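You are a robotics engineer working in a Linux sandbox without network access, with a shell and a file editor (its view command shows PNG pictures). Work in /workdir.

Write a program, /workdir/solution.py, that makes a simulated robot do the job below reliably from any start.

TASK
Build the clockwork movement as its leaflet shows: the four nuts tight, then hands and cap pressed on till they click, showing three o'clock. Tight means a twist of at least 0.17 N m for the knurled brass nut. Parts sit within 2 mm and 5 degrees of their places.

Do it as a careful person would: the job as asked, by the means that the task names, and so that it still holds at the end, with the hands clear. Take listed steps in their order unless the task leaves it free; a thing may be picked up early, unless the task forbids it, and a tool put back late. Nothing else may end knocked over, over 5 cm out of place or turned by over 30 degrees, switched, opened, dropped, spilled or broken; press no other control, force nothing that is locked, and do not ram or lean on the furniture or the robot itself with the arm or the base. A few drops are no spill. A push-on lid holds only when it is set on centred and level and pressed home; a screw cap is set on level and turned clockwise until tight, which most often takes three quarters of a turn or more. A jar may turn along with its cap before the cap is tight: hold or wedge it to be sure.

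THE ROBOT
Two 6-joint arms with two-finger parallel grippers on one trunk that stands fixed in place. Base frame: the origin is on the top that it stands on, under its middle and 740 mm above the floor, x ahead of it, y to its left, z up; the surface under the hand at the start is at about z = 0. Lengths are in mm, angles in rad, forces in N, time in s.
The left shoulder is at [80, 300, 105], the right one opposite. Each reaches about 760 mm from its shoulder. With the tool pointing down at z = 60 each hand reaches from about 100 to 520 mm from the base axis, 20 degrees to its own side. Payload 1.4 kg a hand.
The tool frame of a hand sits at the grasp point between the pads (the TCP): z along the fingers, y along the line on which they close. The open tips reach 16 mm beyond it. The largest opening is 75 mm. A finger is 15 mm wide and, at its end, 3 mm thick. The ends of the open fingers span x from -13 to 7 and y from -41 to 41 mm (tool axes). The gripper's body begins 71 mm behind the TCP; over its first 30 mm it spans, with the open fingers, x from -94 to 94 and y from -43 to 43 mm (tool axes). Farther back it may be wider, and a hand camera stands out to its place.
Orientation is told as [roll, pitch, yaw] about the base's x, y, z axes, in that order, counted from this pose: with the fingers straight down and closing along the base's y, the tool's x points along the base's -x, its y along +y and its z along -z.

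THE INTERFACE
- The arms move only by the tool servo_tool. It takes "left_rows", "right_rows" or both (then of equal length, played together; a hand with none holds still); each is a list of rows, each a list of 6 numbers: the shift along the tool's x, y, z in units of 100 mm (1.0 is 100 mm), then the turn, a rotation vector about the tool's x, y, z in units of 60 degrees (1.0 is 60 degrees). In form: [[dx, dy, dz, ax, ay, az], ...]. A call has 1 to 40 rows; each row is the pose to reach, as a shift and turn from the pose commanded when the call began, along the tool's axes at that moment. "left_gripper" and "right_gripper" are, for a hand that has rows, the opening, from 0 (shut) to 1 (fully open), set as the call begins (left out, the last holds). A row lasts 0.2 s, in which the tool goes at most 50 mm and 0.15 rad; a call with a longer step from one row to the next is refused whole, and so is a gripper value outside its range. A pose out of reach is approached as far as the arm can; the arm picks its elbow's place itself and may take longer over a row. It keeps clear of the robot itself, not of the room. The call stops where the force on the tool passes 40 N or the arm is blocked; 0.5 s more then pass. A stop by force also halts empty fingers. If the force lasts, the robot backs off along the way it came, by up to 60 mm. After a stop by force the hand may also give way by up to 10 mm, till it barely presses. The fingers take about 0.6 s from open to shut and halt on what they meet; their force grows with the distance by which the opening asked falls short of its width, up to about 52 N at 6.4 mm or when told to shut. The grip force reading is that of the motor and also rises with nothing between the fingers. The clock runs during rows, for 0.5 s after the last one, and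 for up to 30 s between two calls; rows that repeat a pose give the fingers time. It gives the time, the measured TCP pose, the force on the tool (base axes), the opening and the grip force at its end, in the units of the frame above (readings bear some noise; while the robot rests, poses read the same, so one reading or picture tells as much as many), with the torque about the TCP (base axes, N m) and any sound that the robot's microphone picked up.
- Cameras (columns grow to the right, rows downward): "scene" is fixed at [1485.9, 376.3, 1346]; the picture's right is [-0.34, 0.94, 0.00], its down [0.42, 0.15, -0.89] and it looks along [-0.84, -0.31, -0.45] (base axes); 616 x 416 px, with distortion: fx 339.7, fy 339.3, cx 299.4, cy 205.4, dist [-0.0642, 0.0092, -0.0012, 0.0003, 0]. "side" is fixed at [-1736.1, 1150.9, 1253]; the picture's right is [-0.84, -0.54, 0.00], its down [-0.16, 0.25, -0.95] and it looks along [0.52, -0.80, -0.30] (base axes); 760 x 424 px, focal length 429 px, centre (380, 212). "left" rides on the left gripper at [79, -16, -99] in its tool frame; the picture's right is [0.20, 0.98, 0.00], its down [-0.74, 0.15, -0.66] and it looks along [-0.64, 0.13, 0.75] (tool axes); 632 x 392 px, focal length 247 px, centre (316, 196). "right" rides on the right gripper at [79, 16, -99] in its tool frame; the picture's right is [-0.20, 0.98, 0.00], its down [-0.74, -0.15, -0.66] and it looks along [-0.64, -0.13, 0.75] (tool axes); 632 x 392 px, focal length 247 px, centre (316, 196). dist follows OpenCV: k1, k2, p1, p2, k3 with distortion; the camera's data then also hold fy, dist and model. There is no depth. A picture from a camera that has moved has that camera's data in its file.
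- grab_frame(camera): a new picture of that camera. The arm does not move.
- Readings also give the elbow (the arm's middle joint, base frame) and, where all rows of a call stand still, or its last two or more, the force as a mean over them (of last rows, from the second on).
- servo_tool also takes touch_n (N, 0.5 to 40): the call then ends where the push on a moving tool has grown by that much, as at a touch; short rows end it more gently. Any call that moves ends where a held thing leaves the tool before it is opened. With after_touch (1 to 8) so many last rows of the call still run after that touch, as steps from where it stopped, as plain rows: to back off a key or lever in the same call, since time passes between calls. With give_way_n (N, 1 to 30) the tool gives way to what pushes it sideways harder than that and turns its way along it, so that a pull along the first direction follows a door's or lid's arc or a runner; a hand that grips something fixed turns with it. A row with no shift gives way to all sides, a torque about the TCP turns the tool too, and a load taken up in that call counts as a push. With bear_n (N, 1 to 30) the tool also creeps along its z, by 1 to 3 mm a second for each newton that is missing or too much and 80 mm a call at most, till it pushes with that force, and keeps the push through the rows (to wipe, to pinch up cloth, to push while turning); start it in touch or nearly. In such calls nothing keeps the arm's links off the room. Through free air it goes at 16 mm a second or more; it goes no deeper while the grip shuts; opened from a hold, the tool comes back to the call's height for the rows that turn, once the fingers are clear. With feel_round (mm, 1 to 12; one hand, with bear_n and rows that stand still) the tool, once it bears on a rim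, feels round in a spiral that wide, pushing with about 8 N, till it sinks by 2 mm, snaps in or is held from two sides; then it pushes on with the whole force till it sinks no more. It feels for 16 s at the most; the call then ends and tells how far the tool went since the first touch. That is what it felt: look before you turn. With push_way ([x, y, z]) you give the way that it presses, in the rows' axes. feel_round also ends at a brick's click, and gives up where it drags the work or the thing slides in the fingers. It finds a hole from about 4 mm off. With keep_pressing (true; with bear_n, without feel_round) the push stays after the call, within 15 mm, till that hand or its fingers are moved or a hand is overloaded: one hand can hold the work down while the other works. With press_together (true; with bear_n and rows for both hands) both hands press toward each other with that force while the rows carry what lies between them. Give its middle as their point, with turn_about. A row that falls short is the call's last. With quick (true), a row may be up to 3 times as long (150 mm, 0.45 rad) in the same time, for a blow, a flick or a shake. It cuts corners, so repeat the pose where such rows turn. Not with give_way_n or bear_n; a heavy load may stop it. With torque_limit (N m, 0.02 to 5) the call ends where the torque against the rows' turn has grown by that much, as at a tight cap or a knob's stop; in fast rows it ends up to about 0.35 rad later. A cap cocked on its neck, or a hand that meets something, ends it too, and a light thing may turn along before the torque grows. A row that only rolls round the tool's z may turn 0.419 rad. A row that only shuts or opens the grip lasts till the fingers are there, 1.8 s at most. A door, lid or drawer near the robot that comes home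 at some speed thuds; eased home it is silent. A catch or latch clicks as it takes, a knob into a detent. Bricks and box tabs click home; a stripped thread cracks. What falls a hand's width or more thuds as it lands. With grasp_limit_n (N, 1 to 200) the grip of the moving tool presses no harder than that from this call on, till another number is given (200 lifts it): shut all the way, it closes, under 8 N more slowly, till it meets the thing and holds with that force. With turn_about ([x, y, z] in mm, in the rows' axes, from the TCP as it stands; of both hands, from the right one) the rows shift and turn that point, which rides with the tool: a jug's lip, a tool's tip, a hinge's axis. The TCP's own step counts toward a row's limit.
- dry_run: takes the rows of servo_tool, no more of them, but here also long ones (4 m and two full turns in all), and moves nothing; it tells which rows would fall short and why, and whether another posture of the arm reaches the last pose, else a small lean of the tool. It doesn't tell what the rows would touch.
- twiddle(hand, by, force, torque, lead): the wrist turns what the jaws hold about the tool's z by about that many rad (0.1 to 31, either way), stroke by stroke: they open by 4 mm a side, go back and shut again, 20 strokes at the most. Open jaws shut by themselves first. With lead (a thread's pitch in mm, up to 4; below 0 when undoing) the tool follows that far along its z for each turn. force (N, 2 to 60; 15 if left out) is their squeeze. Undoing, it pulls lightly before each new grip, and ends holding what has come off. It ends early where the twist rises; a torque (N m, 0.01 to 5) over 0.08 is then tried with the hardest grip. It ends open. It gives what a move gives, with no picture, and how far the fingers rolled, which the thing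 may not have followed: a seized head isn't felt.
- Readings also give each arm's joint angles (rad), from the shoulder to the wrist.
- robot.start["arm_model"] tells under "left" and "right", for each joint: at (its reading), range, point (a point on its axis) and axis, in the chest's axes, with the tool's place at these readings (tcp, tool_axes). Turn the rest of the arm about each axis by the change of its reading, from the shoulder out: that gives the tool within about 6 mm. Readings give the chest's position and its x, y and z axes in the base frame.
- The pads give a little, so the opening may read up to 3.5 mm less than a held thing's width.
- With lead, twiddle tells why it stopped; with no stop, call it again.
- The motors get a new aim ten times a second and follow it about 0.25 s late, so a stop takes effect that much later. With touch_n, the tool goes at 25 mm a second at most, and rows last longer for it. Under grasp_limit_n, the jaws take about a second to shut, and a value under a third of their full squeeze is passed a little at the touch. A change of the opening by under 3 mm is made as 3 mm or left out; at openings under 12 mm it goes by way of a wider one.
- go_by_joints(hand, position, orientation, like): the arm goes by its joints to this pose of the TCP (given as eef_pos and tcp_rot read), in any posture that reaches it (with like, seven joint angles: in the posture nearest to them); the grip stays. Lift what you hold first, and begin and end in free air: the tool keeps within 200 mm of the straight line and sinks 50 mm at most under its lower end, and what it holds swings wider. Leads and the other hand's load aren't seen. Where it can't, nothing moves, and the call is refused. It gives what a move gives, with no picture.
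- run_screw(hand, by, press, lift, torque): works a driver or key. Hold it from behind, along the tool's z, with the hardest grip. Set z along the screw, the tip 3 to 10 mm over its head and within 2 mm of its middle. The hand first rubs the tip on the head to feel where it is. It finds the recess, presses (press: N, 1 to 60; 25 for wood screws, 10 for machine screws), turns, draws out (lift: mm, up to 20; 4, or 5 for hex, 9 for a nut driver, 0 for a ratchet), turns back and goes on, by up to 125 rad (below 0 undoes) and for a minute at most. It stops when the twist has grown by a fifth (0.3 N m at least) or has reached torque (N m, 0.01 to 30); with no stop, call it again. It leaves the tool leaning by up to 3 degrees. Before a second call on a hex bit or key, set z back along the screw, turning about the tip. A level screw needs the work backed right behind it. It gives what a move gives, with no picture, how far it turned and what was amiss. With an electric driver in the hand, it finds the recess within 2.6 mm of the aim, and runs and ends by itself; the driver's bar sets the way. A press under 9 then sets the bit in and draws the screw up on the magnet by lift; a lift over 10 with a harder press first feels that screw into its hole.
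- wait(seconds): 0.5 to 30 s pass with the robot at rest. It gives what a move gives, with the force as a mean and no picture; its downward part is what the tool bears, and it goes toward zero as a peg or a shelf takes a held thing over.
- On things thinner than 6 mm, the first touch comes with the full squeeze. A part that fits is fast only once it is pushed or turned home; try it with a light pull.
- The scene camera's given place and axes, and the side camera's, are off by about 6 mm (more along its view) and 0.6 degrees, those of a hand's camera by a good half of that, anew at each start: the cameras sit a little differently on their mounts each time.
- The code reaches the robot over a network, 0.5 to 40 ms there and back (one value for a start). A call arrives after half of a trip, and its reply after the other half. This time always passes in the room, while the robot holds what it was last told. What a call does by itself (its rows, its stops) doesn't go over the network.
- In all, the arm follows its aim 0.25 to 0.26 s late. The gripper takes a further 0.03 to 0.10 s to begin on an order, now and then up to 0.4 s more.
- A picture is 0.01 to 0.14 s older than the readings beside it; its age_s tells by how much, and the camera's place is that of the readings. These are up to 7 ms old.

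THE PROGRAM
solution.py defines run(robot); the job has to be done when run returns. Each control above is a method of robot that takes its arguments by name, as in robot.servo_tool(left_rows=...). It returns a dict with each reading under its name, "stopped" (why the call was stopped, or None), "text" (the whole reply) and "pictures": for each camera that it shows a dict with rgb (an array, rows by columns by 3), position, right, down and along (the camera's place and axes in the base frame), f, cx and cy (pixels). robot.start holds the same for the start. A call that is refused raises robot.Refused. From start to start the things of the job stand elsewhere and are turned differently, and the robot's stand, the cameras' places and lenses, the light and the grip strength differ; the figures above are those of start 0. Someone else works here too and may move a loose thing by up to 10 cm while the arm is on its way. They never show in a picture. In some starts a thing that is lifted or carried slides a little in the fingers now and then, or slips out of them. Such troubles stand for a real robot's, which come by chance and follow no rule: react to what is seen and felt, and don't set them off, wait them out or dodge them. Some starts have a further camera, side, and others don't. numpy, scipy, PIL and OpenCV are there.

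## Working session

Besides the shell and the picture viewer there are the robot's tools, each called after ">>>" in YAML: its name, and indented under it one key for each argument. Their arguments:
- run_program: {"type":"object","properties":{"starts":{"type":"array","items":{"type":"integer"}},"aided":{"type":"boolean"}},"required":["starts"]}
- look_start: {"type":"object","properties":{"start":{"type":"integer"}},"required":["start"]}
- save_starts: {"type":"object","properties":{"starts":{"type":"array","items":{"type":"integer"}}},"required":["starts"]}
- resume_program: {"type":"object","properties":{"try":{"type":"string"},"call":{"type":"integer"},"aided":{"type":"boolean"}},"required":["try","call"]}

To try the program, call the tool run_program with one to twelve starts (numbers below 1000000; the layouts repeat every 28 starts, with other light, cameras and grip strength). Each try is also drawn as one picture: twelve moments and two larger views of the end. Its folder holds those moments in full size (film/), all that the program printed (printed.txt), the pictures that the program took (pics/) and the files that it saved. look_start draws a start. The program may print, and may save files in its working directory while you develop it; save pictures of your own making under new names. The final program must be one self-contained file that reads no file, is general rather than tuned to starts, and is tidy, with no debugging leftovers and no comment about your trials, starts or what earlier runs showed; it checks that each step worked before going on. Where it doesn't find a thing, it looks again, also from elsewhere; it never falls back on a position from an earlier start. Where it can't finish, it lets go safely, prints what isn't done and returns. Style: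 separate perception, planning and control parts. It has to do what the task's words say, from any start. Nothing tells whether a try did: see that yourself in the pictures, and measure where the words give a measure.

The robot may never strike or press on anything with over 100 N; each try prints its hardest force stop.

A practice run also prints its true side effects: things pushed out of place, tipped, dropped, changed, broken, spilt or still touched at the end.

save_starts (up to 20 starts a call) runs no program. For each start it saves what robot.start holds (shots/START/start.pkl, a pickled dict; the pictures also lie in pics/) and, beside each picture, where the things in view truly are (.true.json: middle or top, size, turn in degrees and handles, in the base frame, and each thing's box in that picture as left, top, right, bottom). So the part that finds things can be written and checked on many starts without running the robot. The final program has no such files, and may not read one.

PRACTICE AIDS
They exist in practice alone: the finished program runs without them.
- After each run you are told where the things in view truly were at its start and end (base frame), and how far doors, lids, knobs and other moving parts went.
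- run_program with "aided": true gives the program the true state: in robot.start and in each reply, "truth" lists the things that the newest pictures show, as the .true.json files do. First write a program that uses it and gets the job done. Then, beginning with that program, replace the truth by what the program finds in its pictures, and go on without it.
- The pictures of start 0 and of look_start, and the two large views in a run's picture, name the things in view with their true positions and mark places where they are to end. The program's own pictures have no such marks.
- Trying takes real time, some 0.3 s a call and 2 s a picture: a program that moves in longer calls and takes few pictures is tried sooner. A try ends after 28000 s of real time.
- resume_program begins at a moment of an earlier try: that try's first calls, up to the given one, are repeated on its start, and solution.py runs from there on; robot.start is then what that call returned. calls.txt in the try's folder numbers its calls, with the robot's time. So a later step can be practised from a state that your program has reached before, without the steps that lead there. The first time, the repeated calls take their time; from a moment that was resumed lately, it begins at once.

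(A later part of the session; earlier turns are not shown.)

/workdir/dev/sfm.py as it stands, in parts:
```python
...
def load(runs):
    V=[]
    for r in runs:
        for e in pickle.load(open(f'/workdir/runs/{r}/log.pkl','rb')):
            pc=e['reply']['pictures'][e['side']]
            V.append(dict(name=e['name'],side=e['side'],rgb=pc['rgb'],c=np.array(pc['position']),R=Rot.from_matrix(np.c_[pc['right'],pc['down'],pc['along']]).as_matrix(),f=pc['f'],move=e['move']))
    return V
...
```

```bash
cd /workdir/dev; cat src/15_parts.py src/20_fit.py
```

```text
# The kit. Each part's frame lies under its middle hole as it is to be fitted:
# x toward XII, z up. Heights of places are counted from the table.

PLATE_TOP, PIN_TOP, ARBOR_TOP = 21.0, 74.0, 118.0
PILLAR_TOP, STUD_TOP, FRAME_THICKNESS = 76.3, 93.0, 3.0
PINS = {"great wheel": (-48.8, 0), "minute wheel": (0, 0), "small wheel": (27.7, 27.25),
        "escape wheel": (48, 0), "anchor": (82, 0)}
STUDS = rectangle(80, 52)
TUBE_RADIUS, TUBE_LENGTH = 6.3, 54.0


def back_plate_shape():
    shape = Shape(5.0)
    shape.outline(rectangle(108, 78), foot=0.5)
    shape.outline(rectangle(107, 76.6), top=17.5)
    shape.outline(rectangle(96, 65), top=PLATE_TOP)
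    shape.block((108, 78), 0, 16.5)
    shape.block((96, 65), 10, PLATE_TOP)
    shape.step = 3.5
    for at in PINS.values():
        top = ARBOR_TOP if at == (0, 0) else PIN_TOP
        shape.rod([(PLATE_TOP + 1, 2.4), (top - 4, 2.4), (top - 1, 1.5)], at)
    for at in STUDS:
        shape.rod([(PLATE_TOP, 7.8), (39.6, 4.1), (48.3, 6.9), (60.9, 4.2), (PILLAR_TOP, 8)], at)
        shape.circle(7.8, PLATE_TOP, -Z, at)
        shape.circle(8, PILLAR_TOP, Z, at)
        shape.cylinder(2.6, PILLAR_TOP, STUD_TOP, at)
    return shape


def tube_shape(bare_from, bare_to):
    """The steel tube of a wheel or the anchor, covered between these heights."""
    shape = Shape(2.0)
    shape.rod([(0, TUBE_RADIUS), (bare_to, TUBE_RADIUS)])
    shape.rod([(bare_from, TUBE_RADIUS), (TUBE_LENGTH - 0.5, TUBE_RADIUS)])
    shape.circle(TUBE_RADIUS, 0, -Z)
    shape.circle(TUBE_RADIUS - 0.2, TUBE_LENGTH)
    shape.circle(2.45, TUBE_LENGTH, hole=True)
    shape.drum(TUBE_RADIUS, 0, TUBE_LENGTH)
    return shape


def wheel_shape(spokes, inner, outer, top, barrel=0.0):
    shape = tube_shape(top + 4, max(top - 16, 2))
    collar, half_spoke = 9.5, 2.1
    shape.circle(collar, top + 0.9)
    shape.drum(collar, top - 3, top + 1)
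    shape.drum(barrel, 0, top - 4)
    shape.ring(inner, outer, top - 3, top)
    shape.step = 3.0
    shape.circle(outer, top)
    for first in np.arange(spokes) * 2 * np.pi / spokes - np.pi / 2:
        def arc(radius, count):
            inset = np.arcsin(half_spoke / radius)
            return polar(radius, first + np.linspace(inset, 2 * np.pi / spokes - inset, count))
        window = [arc(collar, 2)[0], *arc(inner, 8), arc(collar, 2)[1]]
        for a, b in zip(window, window[1:]):
            shape.line((*a, top), (*b, top), Z, Z)
        shape.bar(polar(8, first), polar(inner, first), 2 * half_spoke, top - 3, top)
    return shape


def anchor_shape():
    foot, top = 32.5, 36.9
    shape = tube_shape(top, foot)
    arm = [(2, 6.9), (-9.1, 28), (-23.6, 25.6), (-29.6, 21.2), (-12.7, 22.7), (-3.6, 5.5)]
    for side in (1, -1):
        shape.outline([(x, side * y) for x, y in arm][::side], top, foot)
        shape.bar((-0.5, side * 5), (-10.5, side * 25.3), 4.8, foot, top)
        shape.bar((-10.5, side * 25.3), (-26, side * 23), 4, foot, top)
    return shape


def front_plate_shape():
    shape, top = Shape(4.5), FRAME_THICKNESS
    for side in (1, -1):
        shape.outline(rectangle(89, 8, (0, side * 52)), top, 0)
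        shape.block((89, 8), 0, top, (0, side * 52))
        shape.block((7, 44), 0, top, (side * 80, 0))
        for z, face in ((top, Z), (0, -Z)):
            shape.line((side * 87, -44, z), (side * 87, 44, z), X * side, face)
            for half in (1, -1):
                shape.line((side * 73, half * 5, z), (side * 73, half * 44, z), -X * side, face)
                shape.line((side * 6, half * 9, z), (side * 6, half * 44, z), X * side, face)
                shape.line((side * 9, half * 5, z), (side * 73, half * 5, z), Y * half, face)
        shape.rod([(top, 2), (10, 2)], (0, side * 52))
    shape.block((73, 5), 0, top)
    shape.block((6, 44), 0, top)
    for at in STUDS:
        shape.circle(3.3, top, Z, at, hole=True)
    shape.step = 2.5
    shape.cylinder(10.2, top, 13.8, bore=2.55)
    return shape


def dial_shape():
    inner, outer, foot, top = 41.6, 62.0, 8.5, 11.0
    shape = Shape(5.0)
    shape.circle(outer, top)
    shape.circle(outer, foot, -Z)
    shape.circle(inner, top, hole=True)
    shape.ring(inner, outer, foot, top, pieces=20)
    shape.step = 1.2
    for side in (1, -1):
        shape.line((62.5, side * 7.4, 10.6), (71, side * 0.8, 10.6), Z, Z)
        shape.drum(5.4, 0, foot, (0, side * 52))
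        shape.drum(3.5, 0, foot, (side * 52, 0))
    return shape


def hand_shape(hub, neck, widest, half_width, length):
    shape, level = Shape(1.5), 2.0
    shape.cylinder(hub, 0, 8, bore=2.25)
    side = [(hub, 1.6), (neck, 1.7), (widest, half_width), (length, 0.2)]
    for a, b in zip(side, side[1:]):
        for sign in (1, -1):
            shape.line((a[0], sign * a[1], level), (b[0], sign * b[1], level), Z, Z)
    shape.bar((0, 0), (length - 3, 0), 3.2, level - 1, level)
    shape.bar((widest - 2, 0), (widest + 4, 0), 1.4 * half_width, level - 1, level)
    return shape


def nut_shape():
    shape = Shape(1.5)
    shape.cylinder(12.1, 3.2, 13, bore=2.9)
    return shape


def cap_shape():
    shape = Shape(1.2)
    shape.rod([(0, 6.75), (8.8, 6.75), (10.1, 6.45)])
    shape.circle(6.75, 0, -Z)
    shape.circle(6.45, 10.1)
    return shape


@dataclass(eq=False)
class Kind:
    name: str
    shape: Shape
    colour: str
    face: float          # height of the face by which it is found
    rest: float          # height at which it waits
    symmetry: int        # like positions in a turn; 0 for a round part

    def __post_init__(self):
        self.skin = self.shape.edges[::max(1, len(self.shape.edges) // 70), :3]
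        self.radius = np.linalg.norm(self.shape.edges[:, :2], axis=1).max()
        self.height = max(self.shape.drums[:, 4].max(), self.shape.edges[:, 2].max())
        self.bulk = np.hypot(self.radius, self.height)
        balls = np.r_[self.shape.rods[:, :4], self.shape.edges[:, :4] * [1, 1, 1, 0]]
        self.balls = balls[np.unique(np.rint(balls / 3.5), axis=0, return_index=True)[1]]


BACK_PLATE = Kind("back plate", back_plate_shape(), "brass", PLATE_TOP, 0, 1)
WHEELS = [Kind("great wheel", wheel_shape(6, 35, 40.2, 15, barrel=19), "brass", 15, 10, 6),
          Kind("minute wheel", wheel_shape(5, 25, 30.2, 22), "brass", 22, 10, 5),
          Kind("small wheel", wheel_shape(4, 20, 25.2, 29), "brass", 29, 10, 4),
          Kind("escape wheel", wheel_shape(3, 14, 17.6, 36), "brass", 36, 10, 3)]
ANCHOR = Kind("anchor", anchor_shape(), "blue", 36.9, 10, 1)
FRONT_PLATE = Kind("front plate", front_plate_shape(), "brass", FRAME_THICKNESS, 14, 2)
DIAL = Kind("dial", dial_shape(), "white", 11, 0, 1)
NUT = Kind("nut", nut_shape(), "brass", 13, 0, 0)
HOUR_HAND = Kind("hour hand", hand_shape(7.8, 26, 30, 5.8, 41.3), "blue", 2, 0, 1)
MINUTE_HAND = Kind("minute hand", hand_shape(6.8, 43.5, 47, 3.1, 58.5), "blue", 2, 0, 1)
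CAP = Kind("cap", cap_shape(), "brass", 10, 0, 0)
TRAIN, SMALL_PARTS = [*WHEELS, ANCHOR], [MINUTE_HAND, HOUR_HAND, NUT, NUT, NUT, NUT, CAP]
KIT = [BACK_PLATE, FRONT_PLATE, DIAL, *TRAIN, *SMALL_PARTS]
LOOKALIKES = {HOUR_HAND: MINUTE_HAND, MINUTE_HAND: HOUR_HAND, CAP: NUT, NUT: CAP}

# The gripper in its tool frame. A finger's sections, from the tip: z, x of the side
# toward the camera, x of the far side, and y of its two faces from half the opening.
FINGER = [(14.3, 6.2, -5.6, 0.0, 2.5), (-12.5, 6.2, -29.0, 0.6, 7.3), (-48.0, 6.2, -61.0, 3.0, 22.1)]
FULL_OPENING, TIP = 75.0, 15.5


def finger_corners(opening, side):
    """Per section: the inner and outer corner toward the camera, then the far ones."""
    return np.array([[(x, side * (opening / 2 + y), z)
                      for x, y in ((near, inner), (near, outer), (far, inner + 3), (far, inner))]
                     for z, near, far, inner, outer in FINGER])


def open_fingers_shape(opening):
    shape = Shape(2.0)
    for side in (1, -1):
        tip, knee, root = finger_corners(opening, side)
        for a, b in ((tip[0], tip[1]), (tip[0], tip[3]), (tip[1], knee[1]), (tip[3], knee[3]),
                     (knee[1], root[1]), (knee[3], (knee[3] + root[3]) / 2)):
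            shape.line(a, b, X, X)
    return shape


def gripper_hulls(opening):
    """Convex pieces of the gripper that its own camera sees."""
    hulls = [np.array([(x, y, z) for x in (-40, 14) for z in (-56, -95)
                       for y in np.array([-1, 1]) * max(opening / 2 + 26, 33)])]
    for side in (1, -1):
        tip, knee, root = finger_corners(opening, side)
        hulls += [np.r_[tip, knee], np.r_[knee, root], np.r_[root, root + (0, side * 3, -14)]]
    return hulls
# =============================================================================
# Perception: fitting a shape to a picture
# =============================================================================

ORIENTATIONS = 8


class Picture:
    """A hand camera's picture with its colour edges, sorted by their direction."""

    def __init__(self, data):
        self.focal, self.centre = data["f"], np.array([data["cx"], data["cy"]]) - 0.5
        self.rgb = np.ascontiguousarray(data["rgb"][..., :3])
        if "dist" in data:
            def lens(focal_y):
                return np.array([[self.focal, 0, self.centre[0]],
                                 [0, focal_y, self.centre[1]], [0, 0, 1]])
            self.rgb = cv2.undistort(self.rgb, lens(data["fy"]), np.array(data["dist"]),
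                                     None, lens(self.focal))
        self.height, self.width = self.rgb.shape[:2]
        self.lab = cv2.cvtColor(self.rgb.astype(np.float32) / 255, cv2.COLOR_RGB2LAB)
        smooth = cv2.GaussianBlur(self.lab * np.float32([1, 1.2, 1.2]), (0, 0), 0.6)
        self.slope_x = cv2.Scharr(smooth, cv2.CV_32F, 1, 0) / 32
        self.slope_y = cv2.Scharr(smooth, cv2.CV_32F, 0, 1) / 32
        self.blind = np.zeros((self.height, self.width), np.uint8)
        self.evidence_maps = {}

    def project(self, points):
        depth = np.maximum(points[..., 2:], 1.0)
        return points[..., :2] / depth * self.focal + self.centre

    def sees(self, pixels, margin=4):
        column, row = np.moveaxis(np.rint(pixels).astype(int), -1, 0)
        inside = ((column >= margin) & (column < self.width - margin)
                  & (row >= margin) & (row < self.height - margin))
        return inside & (self.blind[row * inside, column * inside] == 0)

    def read(self, image, pixels):
        grid = np.asarray(pixels, np.float32)
        values = cv2.remap(image, grid.reshape(len(grid), -1, 2), None, cv2.INTER_CUBIC,
                           borderMode=cv2.BORDER_REPLICATE)
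        return values.reshape(grid.shape[:-1] + image.shape[2:])

    @staticmethod
    def edge_strength(slope_x, slope_y, nx, ny):
        """Colour change across an edge, less part of the change along it."""
        across = np.linalg.norm(slope_x * nx + slope_y * ny, axis=-1)
        along = np.linalg.norm(slope_y * nx - slope_x * ny, axis=-1)
        return np.maximum(across - 0.8 * along, 0)

    def evidence(self, pixels, normals, blur):
        """How well edges with these normals are borne out within about `blur` pixels."""
        if blur not in self.evidence_maps:
            maps = []
            for angle in np.arange(ORIENTATIONS) * np.pi / ORIENTATIONS:
                strength = self.edge_strength(self.slope_x, self.slope_y,
                                              np.float32(np.cos(angle)), np.float32(np.sin(angle)))
                level = strength ** 2 / (strength ** 2 + 9)
                size = 2 * (blur // 2) + 1
                level = cv2.dilate(level, np.ones((size, size)))
                maps.append(cv2.GaussianBlur(level, (0, 0), 0.6 * blur))
            maps = np.array(maps)
            maps -= 0.5 * maps.mean(0)
            self.evidence_maps[blur] = maps
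        angle = np.arctan2(normals[..., 1], normals[..., 0])
        layer = np.rint(angle * ORIENTATIONS / np.pi).astype(int) % ORIENTATIONS
        column, row = np.moveaxis(np.rint(pixels).astype(int), -1, 0)
        return self.evidence_maps[blur][layer, row.clip(0, self.height - 1),
                                        column.clip(0, self.width - 1)]

    def edges_near(self, pixels, normals, reach):
        """Offsets along the normals, and strengths, of the edges near some pixels."""
        offsets = np.arange(-reach, reach + 0.1, 0.5)
        grid = pixels[:, None] + offsets[:, None] * normals[:, None]
        sideways = (normals[:, ::-1] * [-1, 1])[:, None]
        slopes = [sum(self.read(image, grid + k * sideways) for k in (-1, 0, 1)) / 3
                  for image in (self.slope_x, self.slope_y)]
        strength = self.edge_strength(*slopes, normals[:, :1, None], normals[:, 1:, None])
        before, here, after = strength[:, :-2], strength[:, 1:-1], strength[:, 2:]
        peak = (here > before) & (here >= after)
        fine = 0.25 * (after - before) / np.maximum(2 * here - before - after, 1e-6)
        return offsets[1:-1] + fine * peak, peak * here ** 2 / (here ** 2 + 4)


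@dataclass
class Outline:
    """The visible edge points of a shape at one pose, as a picture shows them."""
    pixels: np.ndarray
    normals: np.ndarray
    motion: np.ndarray   # change of each pixel with the shape's twist


@dataclass
class Fit:
    """A shape's fitted pose, and its twist from the expected one as the filter takes it."""
    frame: np.ndarray
    information: np.ndarray
    pull: np.ndarray     # information times twist
    support: float       # share of the visible edge points that the picture bears out
    count: int

    def blur(self, noise):
        damping = np.linalg.inv(np.eye(6) + self.information @ noise)
        self.information, self.pull = damping @ self.information, damping @ self.pull

    def surprise(self, doubt):
        """The squared distance from the expectation, in standard deviations."""
        information = self.information + np.linalg.inv(spread(30, 0.3))
        twist = np.linalg.solve(information, self.pull)
        return twist @ np.linalg.solve(np.eye(6) + information @ doubt, self.pull)


def visible_points(picture, camera, shape, frame, others):
    eye = carry(inverse(frame), camera[:3, 3])
    local, tangents = shape.contours(eye)
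    points, tangents = carry(frame, local), tangents @ frame[:3, :3].T
    seen = carry(inverse(camera), points)
    keep = (seen[:, 2] > 25) & picture.sees(picture.project(seen))
    keep[keep] = ~shape.hides(local[keep], eye, -0.6)
    for other, other_frame in others:
        back = inverse(other_frame)
        keep[keep] = ~other.hides(carry(back, points[keep]), carry(back, camera[:3, 3]), -0.1)
    return points[keep], tangents[keep]


def trace(picture, camera, shape, frame, others=()):
    points, tangents = visible_points(picture, camera, shape, frame, others)
    seen = carry(inverse(camera), points)
    lens = np.zeros((len(seen), 2, 3))
    lens[:, 0, 0] = lens[:, 1, 1] = 1
    lens[:, :, 2] = -seen[:, :2] / seen[:, 2:]
    lens = (lens * picture.focal / seen[:, 2:, None]) @ camera[:3, :3].T
    along = unit(np.einsum("nij,nj->ni", lens, tangents))
    swing = np.cross((points - frame[:3, 3])[:, None], lens)
    return Outline(picture.project(seen), along[:, ::-1] * [1, -1],
                   np.concatenate([lens, swing], axis=2))


def rough_twist(picture, outline, covariance, reach):
    """The twist under the prior that best lays an outline on edges, by random search."""
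    rng = np.random.default_rng(0)
    some = rng.permutation(len(outline.pixels))[:260]
    pixels, normals, motion = outline.pixels[some], outline.normals[some], outline.motion[some]
    gram = np.einsum("nij,nik->jk", motion, motion) / len(some)
    prior = np.linalg.inv(covariance)
    scatter = np.linalg.inv(prior + gram / reach ** 2)
    best = np.zeros((1, 6))
    while True:
        size = np.sqrt(np.trace(gram @ scatter))
        blur = 1 if size < 3.5 else 2 if size < 7 else 4
        draws = rng.standard_normal((900, 6)) @ np.linalg.cholesky(scatter).T
        twists = np.r_[best, best[np.arange(900) % len(best)] + draws]
        moved = pixels + np.einsum("nij,kj->kni", motion, twists)
        score = 60 * picture.evidence(moved, normals, blur).mean(1)
        score -= 0.5 * np.einsum("ki,ij,kj->k", twists, prior, twists)
        best = twists[np.argsort(-score)[:12]]
        if size < 1.5:
            return best[0]
        scatter = np.linalg.inv(2 * np.linalg.inv(scatter) + 2 * gram / size ** 2)


def fit_shape(picture, camera, shape, frame, covariance, others=(), reach=10.0):
    """Refines a shape's pose, known to this covariance, on a picture's edges."""
    outline = trace(picture, camera, shape, frame, others)
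    if len(outline.pixels) < 10:
        return Fit(frame, np.zeros((6, 6)), np.zeros(6), 0.0, 0)
    prior = np.linalg.inv(covariance)
    fitted = nudged(frame, rough_twist(picture, outline, covariance, reach))
    for blur in (1.5, 1.0, 0.7, 0.6):
        outline = trace(picture, camera, shape, fitted, others)
        count = len(outline.pixels)
        if count < 10:
            return Fit(frame, np.zeros((6, 6)), np.zeros(6), 0.0, 0)
        offsets, strengths = picture.edges_near(outline.pixels, outline.normals, 2 + 1.5 * blur)
        slope = np.einsum("ni,nij->nj", outline.normals, outline.motion)
        trust = 1 / (0.4 ** 2 * (1 + count / 40))
        drift, step = twist_between(frame, fitted), np.zeros(6)
        for _ in range(6):
            match = strengths * np.exp(-0.5 * ((offsets - (slope @ step)[:, None]) / blur) ** 2)
            total = match.sum(1)
            weight = trust * total / (total + 0.25)
            target = (match * offsets).sum(1) / (total + 1e-9)
            information = slope.T @ (weight[:, None] * slope)
            pull = slope.T @ (weight * target) + information @ drift
            step = np.linalg.solve(information + prior, pull) - drift
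        fitted = nudged(fitted, step)
    return Fit(fitted, information, pull, float(match.max(1).mean()), count)


def dial_face(picture, camera, frame, angles):
    """The colours of the band of numerals at these angles, and whether they are in view."""
    radii = np.linspace(46.5, 54.5, 9)
    level = radii[:, None] * polar(1, angles)[..., None, :]
    points = np.concatenate([level, np.full(level.shape[:-1] + (1,), 11.0)], -1)
    pixels = picture.project(carry(inverse(camera) @ frame, points))
    return picture.read(picture.lab, pixels).mean(-2), picture.sees(pixels).all(-1)


def angle_of_twelve(picture, camera, frame):
    """Where the dial's red numeral lies from its assumed place, or None."""
    angles = np.radians(np.arange(-180, 180, 2))
    colours, seen = dial_face(picture, camera, frame, angles)
    if seen.sum() < 40:
        return None
    redness = (colours[:, 1] - np.median(colours[seen, 1])) * seen
    redness = sum(np.roll(redness, k) for k in range(-2, 3)) / 5
    return angles[redness.argmax()] if redness.max() > 6 else None


def turn_of_numerals(picture, camera, frame):
    """The dial's small turn from its assumed yaw, and from how many numerals."""
    window, offset, count = np.radians(np.arange(-10, 10.1, 0.5)), 0.0, 0
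    for _ in range(3):
        angles = offset + np.arange(12)[:, None] * np.pi / 6 + window
        colours, seen = dial_face(picture, camera, frame, angles)
        light = colours[seen.all(1), :, 0]
        paper = np.linspace(light[:, :5].max(1), light[:, -5:].max(1), len(window), axis=1)
        ink = np.maximum(paper - light - 1.5, 0)
        ink = ink[ink.max(1, initial=0) > 3]
        count = len(ink)
        if count < 3:
            return 0.0, 0
        offset += np.median(ink @ window / ink.sum(1))
    return offset, count
```

```bash
cd /workdir/dev; cat src/10_shape.py; cat hook.py; cat x1.py x2.py x5.py; cat mk.sh sec.sh use.py
```

```text
# =============================================================================
# Perception: shapes of the parts
# =============================================================================

class Shape:
    """A part as sampled edges, upright round rods and solids that hide what is behind."""

    def __init__(self, step=3.0):
        self.step = step
        self.edges = np.zeros((0, 12))   # point, tangent, normals of the two faces
        self.rods = np.zeros((0, 5))     # x, y, z, radius, slope of the radius
        self.drums = np.zeros((0, 5))    # x, y, radius, foot, top
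        self.blocks = np.zeros((0, 7))   # x, y, half length, half width, yaw, foot, top

    def add_edges(self, points, tangents, face_a, face_b):
        columns = np.broadcast_arrays(points, tangents, face_a, face_b)
        self.edges = np.r_[self.edges, np.concatenate(columns, axis=1)]

    def line(self, start, end, face_a, face_b):
        start, end = np.array(start, float), np.array(end, float)
        count = max(1, round(np.linalg.norm(end - start) / self.step))
        share = (np.arange(count)[:, None] + 0.5) / count
        self.add_edges(start + (end - start) * share, unit(end - start), face_a, face_b)

    def outline(self, corners, top=None, foot=None):
        """Upper and lower edges of a polygon: anticlockwise for a body, else a hole."""
        for a, b in zip(corners, [*corners[1:], corners[0]]):
            outward = unit(np.array([b[1] - a[1], a[0] - b[0], 0.0]))
            for z, face in ((top, Z), (foot, -Z)):
                if z is not None:
                    self.line((*a, z), (*b, z), outward, face)

    def circle(self, radius, z, face=Z, at=(0, 0), hole=False):
        count = max(12, round(2 * np.pi * radius / self.step))
        angles = np.arange(count) * 2 * np.pi / count
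        radial = np.c_[np.cos(angles), np.sin(angles), np.zeros(count)]
        self.add_edges(np.r_[at, z] + radius * radial, np.cross(Z, radial),
                       face if hole else radial, face)

    def rod(self, profile, at=(0, 0)):
        """Sides of a turned piece, given as (z, radius) from its foot upwards."""
        for (z0, r0), (z1, r1) in zip(profile, profile[1:]):
            count = max(2, round((z1 - z0) / self.step))
            share = (np.arange(count) + 0.5) / count
            rows = np.broadcast_arrays(*at, z0 + (z1 - z0) * share, r0 + (r1 - r0) * share,
                                       (r1 - r0) / (z1 - z0))
            self.rods = np.r_[self.rods, np.transpose(rows)]
            self.drum((r0 + r1) / 2, z0, z1, at)

    def cylinder(self, radius, foot, top, at=(0, 0), bore=None):
        self.rod([(foot, radius), (top, radius)], at)
        self.circle(radius, top, Z, at)
        self.circle(radius, foot, -Z, at)
        if bore:
            self.circle(bore, top, Z, at, hole=True)

    def drum(self, radius, foot, top, at=(0, 0)):
        self.drums = np.r_[self.drums, [[*at, radius, foot, top]]]

    def block(self, half, foot, top, at=(0, 0), yaw=0.0):
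        self.blocks = np.r_[self.blocks, [[*at, *half, yaw, foot, top]]]

    def bar(self, start, end, width, foot, top):
        start, end = np.array(start, float), np.array(end, float)
        way = end - start
        self.block((np.linalg.norm(way) / 2, width / 2), foot, top, (start + end) / 2,
                   np.arctan2(way[1], way[0]))

    def ring(self, inner, outer, foot, top, pieces=16):
        middle = (inner + outer) / 2
        for k in range(pieces):
            angles = (k + np.array([-0.05, 1.05])) * 2 * np.pi / pieces
            self.bar(*polar(middle, angles), outer - inner - 0.6, foot, top)

    def distance(self, points):
        """From each point (in the part's frame) to the nearest solid; below 0 inside."""
        points, drums, blocks = points[..., None, :], self.drums, self.blocks

        def gap(*sides):
            sides = np.array(sides)
            return np.linalg.norm(np.maximum(sides, 0), axis=0) + np.minimum(sides.max(0), 0)

        z = points[..., 2]
        to_drums = gap(np.linalg.norm(points[..., :2] - drums[:, :2], axis=-1) - drums[:, 2],
                       np.maximum(drums[:, 3] - z, z - drums[:, 4]))
        dx, dy = points[..., 0] - blocks[:, 0], points[..., 1] - blocks[:, 1]
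        cos, sin = np.cos(blocks[:, 4]), np.sin(blocks[:, 4])
        to_blocks = gap(np.abs(dx * cos + dy * sin) - blocks[:, 2],
                        np.abs(dy * cos - dx * sin) - blocks[:, 3],
                        np.maximum(blocks[:, 5] - z, z - blocks[:, 6]))
        return np.concatenate([to_drums, to_blocks], axis=-1).min(-1)

    def contours(self, eye):
        """Points and tangents of the edges that face an eye (in the part's frame)."""
        sight = unit(eye - self.edges[:, :3])
        facing = np.maximum((sight * self.edges[:, 6:9]).sum(1),
                            (sight * self.edges[:, 9:]).sum(1)) > 0.05
        points, tangents = [self.edges[facing, :3]], [self.edges[facing, 3:6]]
        offset = eye - self.rods[:, :3]
        radius, slope = self.rods[:, 3], self.rods[:, 4]
        cosine = (radius + slope * offset[:, 2]) / (np.hypot(offset[:, 0], offset[:, 1]) + 1e-9)
        seen = np.abs(cosine) < 0.95
        for side in (-1, 1):
            angle = np.arctan2(offset[seen, 1], offset[seen, 0]) + side * np.arccos(cosine[seen])
            radial = np.c_[np.cos(angle), np.sin(angle), np.zeros(len(angle))]
            points.append(self.rods[seen, :3] + radius[seen, None] * radial)
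            tangents.append(unit(Z + slope[seen, None] * radial))
        return np.concatenate(points), np.concatenate(tangents)

    def hides(self, points, eye, grow):
        """Which points (in the part's frame) lie behind its solids, grown by so much."""
        way = (eye - points)[:, None, :] + 1e-9
        start = points[:, None, :]

        def slab(origin, speed, low, high):
            a, b = (low - grow - origin) / speed, (high + grow - origin) / speed
            return np.minimum(a, b), np.maximum(a, b)

        enter, leave = slab(start[..., 2], way[..., 2], self.drums[:, 3], self.drums[:, 4])
        offset, level = start[..., :2] - self.drums[:, :2], way[..., :2]
        nearest = -(offset * level).sum(-1) / (level ** 2).sum(-1)
        enter, leave = np.maximum(enter, 0), np.minimum(leave, 1)
        closest = offset + np.clip(nearest, enter, leave)[..., None] * level
        hidden = ((enter < leave) & (np.linalg.norm(closest, axis=-1) < self.drums[:, 2] + grow))
        blocks = self.blocks
        enter, leave = slab(start[..., 2], way[..., 2], blocks[:, 5], blocks[:, 6])
        offset = start[..., :2] - blocks[:, :2]
        for half, yaw in ((blocks[:, 2], blocks[:, 4]), (blocks[:, 3], blocks[:, 4] + np.pi / 2)):
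            axis = np.c_[np.cos(yaw), np.sin(yaw)]
            near, far = slab((offset * axis).sum(-1), (level * axis).sum(-1), -half, half)
            enter, leave = np.maximum(enter, near), np.minimum(leave, far)
        return hidden.any(1) | (np.maximum(enter, 0) < np.minimum(leave, 1)).any(1)


def rectangle(half_x, half_y, at=(0, 0)):
    return [(at[0] + sx * half_x, at[1] + sy * half_y)
            for sx, sy in ((1, 1), (-1, 1), (-1, -1), (1, -1))]



def polar(radius, angle):
    return radius * np.stack([np.cos(angle), np.sin(angle)], axis=-1)

# ---------------------------------------------------------------- development harness
import pickle, time, sys, glob, traceback
np.set_printoptions(precision=2, suppress=True, linewidth=220)
class Spy:
    def __init__(s, robot, n=0):
        s._r = robot; s.start = robot.start; s.Refused = robot.Refused; s.n = n; s.log = []
    def __getattr__(s, name):
        f = getattr(s._r, name)
        def call(**kw):
            r = f(**kw); s.n += 1
            s.log.append((s.n, name, kw, {k: v for k, v in r.items() if k != 'pictures'}))
            return r
        return call
class _P(pickle.Pickler):
    def persistent_id(s, o):
        if isinstance(o, Spy): return ('robot', '')
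        if isinstance(o, Kind): return ('kind', o.name)
        if isinstance(o, (Shot,)): return ('none', '')
        if isinstance(o, dict) and 'pictures' in o: return ('reply', {k: v for k, v in o.items() if k != 'pictures'})
        if isinstance(o, type) and globals().get(o.__name__) is o and o.__module__ == Kind.__module__: return ('class', o.__name__)
def _new(c): return object.__new__(c)
def _red(s, o):
    if type(o).__module__ == Kind.__module__ and hasattr(o, '__dict__') and not isinstance(o, type): return (object.__new__, (type(o),), o.__dict__)
    return NotImplemented
_P.reducer_override = _red
def save_state(job, name):
    with open('ck_%s.pkl' % name, 'wb') as f: _P(f).dump((job.robot.n, job))
    log('CKPT', name, 'call', job.robot.n)
def load_state(path, robot):
    spy = Spy(robot) if robot else None
    class U(pickle.Unpickler):
        def persistent_load(s, p):
            return {'robot': lambda: spy, 'kind': lambda: [k for k in KIT if k.name == p[1]][0], 'none': lambda: None, 'reply': lambda: p[1], 'class': lambda: globals()[p[1]]}[p[0]]()
    n, job = U(open(path, 'rb')).load()
    if spy: spy.n = n
    return job
_LOG = []
def log(*a):
    _LOG.append(' '.join(str(x) for x in a))
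    with open('log.txt', 'a') as f: f.write(_LOG[-1] + '\n')
def short(p): return "".join(w[:3] for w in p.kind.name.split())
def tw(t): return '[%5.1f %5.1f %5.1f |%5.1f %5.1f %5.1f]' % (*t[:3], *np.degrees(t[3:]))
def overlay_shot(scene, shot, name):
    im = cv2.resize(shot.picture.rgb, None, fx=2, fy=2, interpolation=cv2.INTER_CUBIC); cam = shot.hand.camera.frame
    for k, p in enumerate(scene.known):
        o = trace(shot.picture, cam, p.kind.shape, p.frame, [(q.kind.shape, q.frame) for q in scene.known if q is not p and np.linalg.norm(q.frame[:3, 3] - p.frame[:3, 3]) < q.kind.bulk + p.kind.bulk + 50])
        for x, y in np.rint(o.pixels * 2 + 0.5).astype(int): im[y, x] = im[y, x - 1] = im[y - 1, x] = [(0, 255, 255), (255, 0, 255), (0, 255, 0), (255, 0, 0)][scene.parts.index(p) % 4]
    cv2.imwrite(name + '.jpg', im[::-1, ::-1, ::-1], [cv2.IMWRITE_JPEG_QUALITY, 92])
def finish(job):
    pickle.dump(job.robot.log, open('calls.pkl', 'wb'))
KEYS = ['stopped', 'text', 'time_s', 'chest position', 'chest axes', 'head pan, tilt', 'taken', 'pictures', 'arm_model', 'truth']
def extras(reply): return [(k, v) for k, v in reply.items() if k not in KEYS and k[:4] not in ('left', 'righ', 'stop')]
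_LAG = []
def note_call(hand):
    _LAG.append((hand.side, hand.aim.copy(), hand.tool.joints.copy(), hand.reading('contact_force'), hand.reading('moment'), hand.reply['stopped']))
    e = extras(hand.reply)
    if e or (hand.reply['stopped'] and 'torque grew' not in hand.reply['stopped']): log('      ! call', hand.robot.n, hand.reply['stopped'], e)
_PRE = [None]; _TRUE = {}
def note_before(job, shot):
    import io
    f = io.BytesIO(); _P(f).dump((job.robot.n, job)); _PRE[0] = f.getvalue()
def note_look(job, shot, msg, keep):
    n = job.robot.n
    held = shot.hand.held
    if held is not None:
        g = [s.grip for s in job.steps if s.grip and s.grip.part is held][-1]
        msg = ['held ' + tw(twist_between(inverse(g.tool), held.local))] + msg
    log('    look', n, shot.hand.side, '|'.join(msg))
    overlay_shot(job.scene, shot, 'o%03d' % n)
    if keep:
        open('pre%03d.pkl' % n, 'wb').write(_PRE[0]); cv2.imwrite('raw%03d_%s.png' % (n, shot.hand.side), shot.picture.rgb[..., ::-1])
    T = job.robot.log[-1][3].get('truth')
    if T:
        T = T['things'] if isinstance(T, dict) else T
        ch = []
        for t in T:
            v = (*t['centre'], t['yaw'], t['tilt']); old = _TRUE.setdefault(t['name'], [])
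            if 'brass nut' in t['name']: v = (*v[:3], 0, v[4])
            if 'wick' in t['name']: continue
            if old and not any(np.abs(np.subtract(v, o)).max() < 2.5 for o in (old if 'brass nut' in t['name'] else old[-1:])): ch.append('%s %s' % (t['name'].split()[-2][:5] + t['name'].split()[-1][:2], [int(x) for x in v])); old.append(v)
            if not old or ('brass nut' in t['name'] and n < 30): old.append(v)
        if ch: log('      true:', *ch)
def report(job, tag, g):
    h = g.hand
    log('   ', tag, job.robot.n, 't %.0f' % h.reply['time_s'], tw(g.offset()), 'F', h.reading('contact_force'), 'w', h.opening)
def finish(job):
    pickle.dump(job.robot.log, open('calls.pkl', 'wb'))
def steps_from(job, first, last=99):
    try:
        for k, step in enumerate(job.steps):
            if first <= k <= last:
                job.carry_out(step); save_state(job, 's%d' % k)
        job.park(); log('FINISHED', [s.fast for s in job.steps[6:]])
    except Exception: log(traceback.format_exc())
    finally: finish(job)
def run(robot):
    job = Job(Spy(robot))
    try: job.build()
    except Exception: log(traceback.format_exc())
    finally: finish(job)
def run(robot):
    job = load_state('/workdir/runs/026_start108/ck_s10.pkl', robot)
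    for h in job.hands: h.sounds = []
    for a, b in zip(job.steps[11:], leaflet()[11:]): a.holds = b.holds
    steps_from(job, 11)
def run(robot):
    import re
    job = Job(Spy(robot)); rng = np.random.default_rng(int(abs(robot.start['left_eef_pos'][0]) * 10)); out = []
    try:
        for hand in job.hands: hand.follow([RAISED]); hand.follow([PARK], opening=38)
        while len(out) < 260:
            hand = job.hands[int(rng.random() < 0.5)]; other = job.hands[hand is job.hands[0]]
            centre = [hand.linkage.base, other.linkage.base, np.zeros(2)][rng.integers(3)]
            a = rng.uniform(-1.7, 1.7); way = np.r_[polar(1, a), 0]
            z = rng.choice([3, 3, 25, rng.uniform(30, 130)])
            heading, tilt = rng.uniform(-np.pi, np.pi), rng.uniform(-0.25, 0.6)
            tools = np.array([tool_pose(np.r_[centre, z] + way * r, heading, tilt) for r in np.linspace(260, 60, 26)])
            q, m = hand.solve(tools)
            run_ = longest_run(m > 0.03)
            if run_.start > 3 or run_.stop < 14: continue
            q = q[run_]; tools = tools[run_]
            mid = np.array([q[0][0], 0.0, 1.5, 1.2, 1.57, q[0][5]]); up = raised(hand, q[0], 80)
            pre = np.r_[np.linspace(hand.posture, [PARK[0], *mid[1:]], 4)[1:], np.linspace([PARK[0], *mid[1:]], mid, 5)[1:], np.linspace(mid, up, 4)[1:], np.linspace(up, q[0], 3)[1:-1]]
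            try: r = job.robot.dry_run(**hand.rows_for([hand.aim_for(p) for p in [*pre, *q]]))
            except robot.Refused as e: log('refused', e); continue
            out.append((hand.side, len(pre), q, np.array([hand.aim_for(p) for p in q]), r['text'], other.tool.joints.copy()))
        pickle.dump((out, {k: v for k, v in robot.start.items() if k not in ('pictures', 'truth')}), open('probe.pkl', 'wb'))
        hand = job.hands[0]
        hand.follow([RAISED]); hand.follow([RAISED + [0, 0, 0, 0, 0, -1.9]])
        r = hand.play([hand.aim_for(RAISED + [0, 0, 0, 0, 0, 1.9])]); log('long turn', r, hand.tool.joints, hand.reply['text'][:200])
    except Exception: log(traceback.format_exc())
#!/bin/bash
# usage: mk.sh [extra files]  -> builds solution.py ; with no extras: the final build (debug lines stripped)
cd /workdir/dev; python - "$@" <<'P'
import sys,glob
def rd(f):
    lines=open(f).read().strip('\n').split('\n')
    if len(sys.argv)==1: lines=[l for l in lines if not l.rstrip().endswith('#D')]
    return '\n'.join(lines)
parts=[rd(f) for f in sorted(glob.glob('src/*.py'))+sys.argv[1:]]
open('/workdir/solution.py','w').write('\n\n\n'.join(parts)+'\n')
P
#!/bin/bash
# sec.sh run from-regex n-lines
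awk -v r="$2" '$0~r{p=1} p' /workdir/runs/$1*/log.txt | grep -v CKPT | sed -e 's/|[!]*\(nut\|dia\|anc\|fropla\|[a-z]*whe\) [0-9.]*\/[0-9]*\/[0-9]*//g' -e 's/  */ /g' -e 's/\[ /[/g' | cut -c1-${4:-150} | head -$3
import glob,pickle,sys,json
for _f in sorted(glob.glob('/workdir/dev/src/*.py')): exec(compile(open(_f).read(),_f,'exec'),globals())
np.set_printoptions(precision=3,suppress=True,linewidth=200)
def overlay(pic,outlines,scale=3,pad=15,box=None,rot=True):
    px=np.concatenate([o.pixels for o in outlines]) if outlines else np.zeros((0,2))
    if box is None:
        if len(px)==0: box=(0,0,632,392)
        else: box=(max(0,int(px[:,0].min())-pad),max(0,int(px[:,1].min())-pad),min(632,int(px[:,0].max())+pad),min(392,int(px[:,1].max())+pad))
    x0,y0,x1,y1=box
    if scale>20: scale=scale/max(x1-x0,y1-y0)
    im=cv2.resize(pic.rgb[y0:y1,x0:x1],None,fx=scale,fy=scale,interpolation=cv2.INTER_CUBIC)
    for k,o in enumerate(outlines):
        for p,n in zip(o.pixels,o.normals):
            c=(p-[x0,y0]+0.5)*scale-0.5; t=np.array([-n[1],n[0]])*1.5
            cv2.line(im,tuple(np.rint((c-t)*8).astype(int).tolist()),tuple(np.rint((c+t)*8).astype(int).tolist()),[(0,255,255),(255,0,255),(0,255,0),(255,0,0)][k%4],1,cv2.LINE_AA,3)
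    return im[::-1,::-1].copy() if rot else im
def sheet(ims,out='/tmp/a.png',width=1700):
    rows=[[]]
    for i in ims:
        if sum(j.shape[1]+3 for j in rows[-1])+i.shape[1]>width and rows[-1]: rows.append([])
        rows[-1].append(i)
    rows=[np.hstack([np.pad(i,((0,max(j.shape[0] for j in r)-i.shape[0]),(0,3),(0,0))) for i in r]) for r in rows]
    w=max(r.shape[1] for r in rows); cv2.imwrite(out,np.vstack([np.pad(r,((0,3),(0,w-r.shape[1]),(0,0))) for r in rows])[...,::-1])
def label(im,t): cv2.putText(im,str(t),(3,14),0,0.5,(255,255,255),3); cv2.putText(im,str(t),(3,14),0,0.5,(160,0,160),1); return im
NAMES={'back plate':'clock back plate','anchor':'blue steel anchor','front plate':'clock front plate','dial':'clock dial','nut':'knurled brass nut','hour hand':'short hour hand','minute hand':'long minute hand','cap':'domed brass cap'}
def truth(n):
    T={}
    for f in glob.glob('/workdir/shots/%d/pics/*.true.json'%(n%28)):
        for t in json.load(open(f))['things']: T[(t['name'],tuple(t['centre']))]=t
    return list(T.values())
```

```bash
cd /workdir/dev; ls /workdir/runs/031_start227 | head -40 | tr '\n' ' '; grep -n "^nut\|MISHAP\|dry\|! call" /workdir/runs/031_start227/log.txt | cut -c1-260 | head -60
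```

```text
calls.pkl calls.txt ck_m372.pkl ck_m382.pkl ck_m392.pkl ck_m402.pkl ck_m412.pkl ck_m416.pkl ck_m426.pkl ck_m436.pkl ck_m446.pkl ck_m456.pkl ck_m466.pkl ck_m476.pkl ck_m486.pkl ck_m496.pkl ck_m506.pkl ck_m516.pkl ck_m526.pkl ck_m536.pkl ck_m546.pkl ck_m556.pkl ck_m566.pkl ck_m576.pkl ck_m586.pkl ck_m596.pkl ck_m606.pkl ck_m616.pkl ck_m626.pkl ck_m636.pkl ck_m646.pkl ck_m656.pkl ck_s0.pkl ck_s1.pkl ck_s2.pkl ck_s3.pkl ck_s4.pkl ck_s5.pkl ck_s6.pkl ck_s7.pkl 151:nut left  room 9.0 tilt 0.08 score 15.8 hd 270 [116. -54.   0.]
191:nut left  room 7.0 tilt 0.24 score 13.0 hd 270 [ 127. -131.    0.]
233:nut left  room 8.7 tilt 0.24 score 14.0 hd 300 [ 205. -178.    0.]
273:nut right  room -2.9 tilt -0.64 score -1.5 hd 15 [ 132. -312.    0.]
276:    dry 's body; short by 23.0 mm and 0.035 rad; no clear posture reaches the last pose from here; it does with the tool turned by [-0.122, 0.209, 0.105] rad about the base axes)
277:MISHAP 372 nut the arm cannot get down to it
279:nut right  room -4.6 tilt -0.64 score -7.0 hd 0 [ 132. -312.    0.]
280:    dry t's body; short by 9.0 mm and 0.192 rad; no clear posture reaches the last pose from here; it does with the tool turned by [-0.175, 0.157, 0.105] rad about the base axes)
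281:    dry 's body; short by 16.0 mm and 0.087 rad; no clear posture reaches the last pose from here; it does with the tool turned by [-0.175, 0.157, 0.105] rad about the base axes)
282:    dry t's body; short by 6.0 mm and 0.122 rad; no clear posture reaches the last pose from here; it does with the tool turned by [-0.175, 0.157, 0.105] rad about the base axes)
283:    dry ot's body; short by 19.0 mm and 0.0 rad; no clear posture reaches the last pose from here; it does with the tool turned by [-0.175, 0.157, 0.105] rad about the base axes)
284:    dry 's body; short by 10.0 mm and 0.052 rad; no clear posture reaches the last pose from here; it does with the tool turned by [-0.175, 0.157, 0.105] rad about the base axes)
285:    dry ot's body; short by 7.0 mm and 0.07 rad; no clear posture reaches the last pose from here; it does with the tool turned by [-0.175, 0.157, 0.105] rad about the base axes)
286:    dry ot's body; short by 16.0 mm and 0.0 rad; no clear posture reaches the last pose from here; it does with the tool turned by [-0.175, 0.157, 0.105] rad about the base axes)
287:    dry t's body; short by 3.0 mm and 0.035 rad; no clear posture reaches the last pose from here; it does with the tool turned by [-0.175, 0.157, 0.105] rad about the base axes)
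288:MISHAP 382 nut the arm cannot get there
290:nut right  room -2.7 tilt -0.64 score -15.8 hd 15 [ 132. -312.    0.]
291:    dry t's body; short by 4.0 mm and 0.017 rad; no clear posture reaches the last pose from here; it does with the tool turned by [-0.122, 0.209, 0.105] rad about the base axes)
292:    dry t's body; short by 5.0 mm and 0.035 rad; no clear posture reaches the last pose from here; it does with the tool turned by [-0.122, 0.209, 0.105] rad about the base axes)
293:    dry 's body; short by 13.0 mm and 0.087 rad; no clear posture reaches the last pose from here; it does with the tool turned by [-0.122, 0.209, 0.105] rad about the base axes)
294:    dry 's body; short by 16.0 mm and 0.105 rad; no clear posture reaches the last pose from here; it does with the tool turned by [-0.122, 0.209, 0.105] rad about the base axes)
295:    dry 's body; short by 13.0 mm and 0.087 rad; no clear posture reaches the last pose from here; it does with the tool turned by [-0.122, 0.209, 0.105] rad about the base axes)
296:    dry 's body; short by 16.0 mm and 0.105 rad; no clear posture reaches the last pose from here; it does with the tool turned by [-0.122, 0.209, 0.105] rad about the base axes)
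297:    dry 's body; short by 14.0 mm and 0.087 rad; no clear posture reaches the last pose from here; it does with the tool turned by [-0.122, 0.209, 0.105] rad about the base axes)
298:    dry 's body; short by 14.0 mm and 0.087 rad; no clear posture reaches the last pose from here; it does with the tool turned by [-0.122, 0.209, 0.105] rad about the base axes)
299:MISHAP 392 nut the arm cannot get there
301:nut right  room -4.6 tilt -0.64 score -21.6 hd 0 [ 132. -312.    0.]
302:    dry t's body; short by 4.0 mm and 0.035 rad; no clear posture reaches the last pose from here; it does with the tool turned by [-0.175, 0.157, 0.105] rad about the base axes)
303:    dry t's body; short by 3.0 mm and 0.035 rad; no clear posture reaches the last pose from here; it does with the tool turned by [-0.175, 0.157, 0.105] rad about the base axes)
304:    dry 's body; short by 12.0 mm and 0.087 rad; no clear posture reaches the last pose from here; it does with the tool turned by [-0.175, 0.157, 0.105] rad about the base axes)
305:    dry t's body; short by 3.0 mm and 0.035 rad; no clear posture reaches the last pose from here; it does with the tool turned by [-0.175, 0.157, 0.105] rad about the base axes)
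306:    dry ot's body; short by 16.0 mm and 0.0 rad; no clear posture reaches the last pose from here; it does with the tool turned by [-0.175, 0.157, 0.105] rad about the base axes)
307:    dry ot's body; short by 16.0 mm and 0.0 rad; no clear posture reaches the last pose from here; it does with the tool turned by [-0.175, 0.157, 0.105] rad about the base axes)
308:    dry t's body; short by 15.0 mm and 0.14 rad; no clear posture reaches the last pose from here; it does with the tool turned by [-0.175, 0.157, 0.105] rad about the base axes)
309:    dry 's body; short by 16.0 mm and 0.105 rad; no clear posture reaches the last pose from here; it does with the tool turned by [-0.175, 0.157, 0.105] rad about the base axes)
310:MISHAP 402 nut the arm cannot get there
312:nut right  room -2.7 tilt -0.64 score -30.4 hd 15 [ 132. -312.    0.]
313:    dry t's body; short by 10.0 mm and 0.07 rad; no clear posture reaches the last pose from here; it does with the tool turned by [-0.122, 0.209, 0.105] rad about the base axes)
314:    dry 's body; short by 13.0 mm and 0.087 rad; no clear posture reaches the last pose from here; it does with the tool turned by [-0.122, 0.209, 0.105] rad about the base axes)
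315:    dry ot's body; short by 9.0 mm and 0.07 rad; no clear posture reaches the last pose from here; it does with the tool turned by [-0.122, 0.209, 0.105] rad about the base axes)
316:    dry 's body; short by 13.0 mm and 0.087 rad; no clear posture reaches the last pose from here; it does with the tool turned by [-0.122, 0.209, 0.105] rad about the base axes)
317:    dry t's body; short by 12.0 mm and 0.07 rad; no clear posture reaches the last pose from here; it does with the tool turned by [-0.122, 0.209, 0.105] rad about the base axes)
318:    dry t's body; short by 10.0 mm and 0.07 rad; no clear posture reaches the last pose from here; it does with the tool turned by [-0.122, 0.209, 0.105] rad about the base axes)
319:    dry t's body; short by 12.0 mm and 0.07 rad; no clear posture reaches the last pose from here; it does with the tool turned by [-0.122, 0.209, 0.105] rad about the base axes)
320:    dry t's body; short by 12.0 mm and 0.07 rad; no clear posture reaches the last pose from here; it does with the tool turned by [-0.122, 0.209, 0.105] rad about the base axes)
321:MISHAP 412 nut the arm cannot get there
323:nut right  room -29.9 tilt -0.40 score -31.6 hd 60 [ 132. -312.    0.]
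324:MISHAP 416 nut right hand out of reach, approached as far as the arm can
326:nut right  room -4.6 tilt -0.64 score -37.3 hd 0 [ 132. -312.    0.]
327:    dry 4, 15, 16, 17, 18, 19, 20, 21, 22, 23 (row 6: joint 2 at its end (1 is at the shoulder); short by 17.0 mm and 0.122 rad; no clear posture reaches the last pose from here)
328:    dry 5, 16, 17, 18, 19, 20, 21, 22, 23, 24 (row 6: joint 2 at its end (1 is at the shoulder); short by 17.0 mm and 0.122 rad; no clear posture reaches the last pose from here)
329:    dry 4, 15, 16, 17, 18, 19, 20, 21, 22, 23 (row 6: joint 2 at its end (1 is at the shoulder); short by 17.0 mm and 0.122 rad; no clear posture reaches the last pose from here)
330:    dry 4, 15, 18, 19, 20, 21, 22, 23, 24, 25 (row 6: joint 2 at its end (1 is at the shoulder); short by 21.0 mm and 0.157 rad; no clear posture reaches the last pose from here)
331:    dry 4, 15, 16, 17, 18, 19, 20, 21, 22, 23 (row 6: joint 2 at its end (1 is at the shoulder); short by 17.0 mm and 0.122 rad; no clear posture reaches the last pose from here)
332:    dry 4, 15, 18, 19, 20, 21, 22, 23, 24, 25 (row 6: joint 2 at its end (1 is at the shoulder); short by 21.0 mm and 0.157 rad; no clear posture reaches the last pose from here)
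333:    dry 5, 17, 18, 19, 20, 21, 22, 23, 24, 25 (row 6: joint 2 at its end (1 is at the shoulder); short by 21.0 mm and 0.157 rad; no clear posture reaches the last pose from here)
334:    dry 13, 14, 17, 18, 19, 20, 21, 22, 23, 24 (row 6: joint 2 at its end (1 is at the shoulder); short by 20.0 mm and 0.14 rad; no clear posture reaches the last pose from here)
335:MISHAP 426 nut the arm cannot get there
337:nut right  room -29.8 tilt -0.64 score -39.7 hd 60 [ 132. -312.    0.]
338:    dry 4, 15, 16, 17, 22, 23, 24, 25, 26, 27 (row 4: joint 2 at its end (1 is at the shoulder); short by 10.0 mm and 0.105 rad; another posture of the arm reaches the last pose)
```

```bash
cd /workdir/dev; cat t26.py; python - <<'P'
import glob,json
for n in range(28):
    T={}
    for f in glob.glob('/workdir/shots/%d/pics/*.true.json'%n):
        for t in json.load(open(f))['things']: T[(t['name'],tuple(t['centre']))]=t
    near=[(t['name'].split()[-1],[int(x) for x in t['centre'][:2]]) for t in T.values() if t['centre'][0]<190 and t['centre'][2]<30]
    print(n,near)
P
```

```text
src=open('t22.py').read().split('for n in sys.argv')[0]; exec(src)
for run in ('030_start216','030_start215','028_start210','028_start207','030_start224'):
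    job=load_state(glob.glob('/workdir/runs/%s*/ck_s8.pkl'%run)[0],None); P=Planner(job.scene,job.hands); P.fence_off_leaflet(); st=leaflet()[9]
    for h in job.hands: h.linkage.low[2]=0.42
    part=[q for q in job.scene.of_kind(NUT) if q.parent is None][0]
    print(run,part.frame[:2,3].round())
    for h in job.hands:
        for base,seats in ((job.plate,st.seats),(None,P.free_spots(st))):
            t=time.time(); g=P.best_grip(h,part,st,base,seats)
            if g: T=g.part.frame@g.tool; print('    ',g.note,'oracle %.0f'%min(oracle(g.hand,T),oracle(g.hand,shifted(T,Z*22))),'gap',clearance(h,[T],38.5,P.obstacles(h,[part])).round(),'%.1fs'%(time.time()-t))
0 []
1 []
2 []
3 []
4 [('nut', [130, -8]), ('nut', [154, -124]), ('nut', [121, -223])]
5 []
6 []
7 []
8 [('nut', [109, -14]), ('nut', [183, -99]), ('nut', [130, -138]), ('nut', [179, -178])]
9 []
10 []
11 []
12 []
13 []
14 []
15 []
16 []
17 []
18 []
19 []
20 []
21 []
22 []
23 []
24 []
25 []
26 [('nut', [127, -67]), ('nut', [107, -179]), ('nut', [183, -284]), ('cap', [169, -51])]
27 []
```

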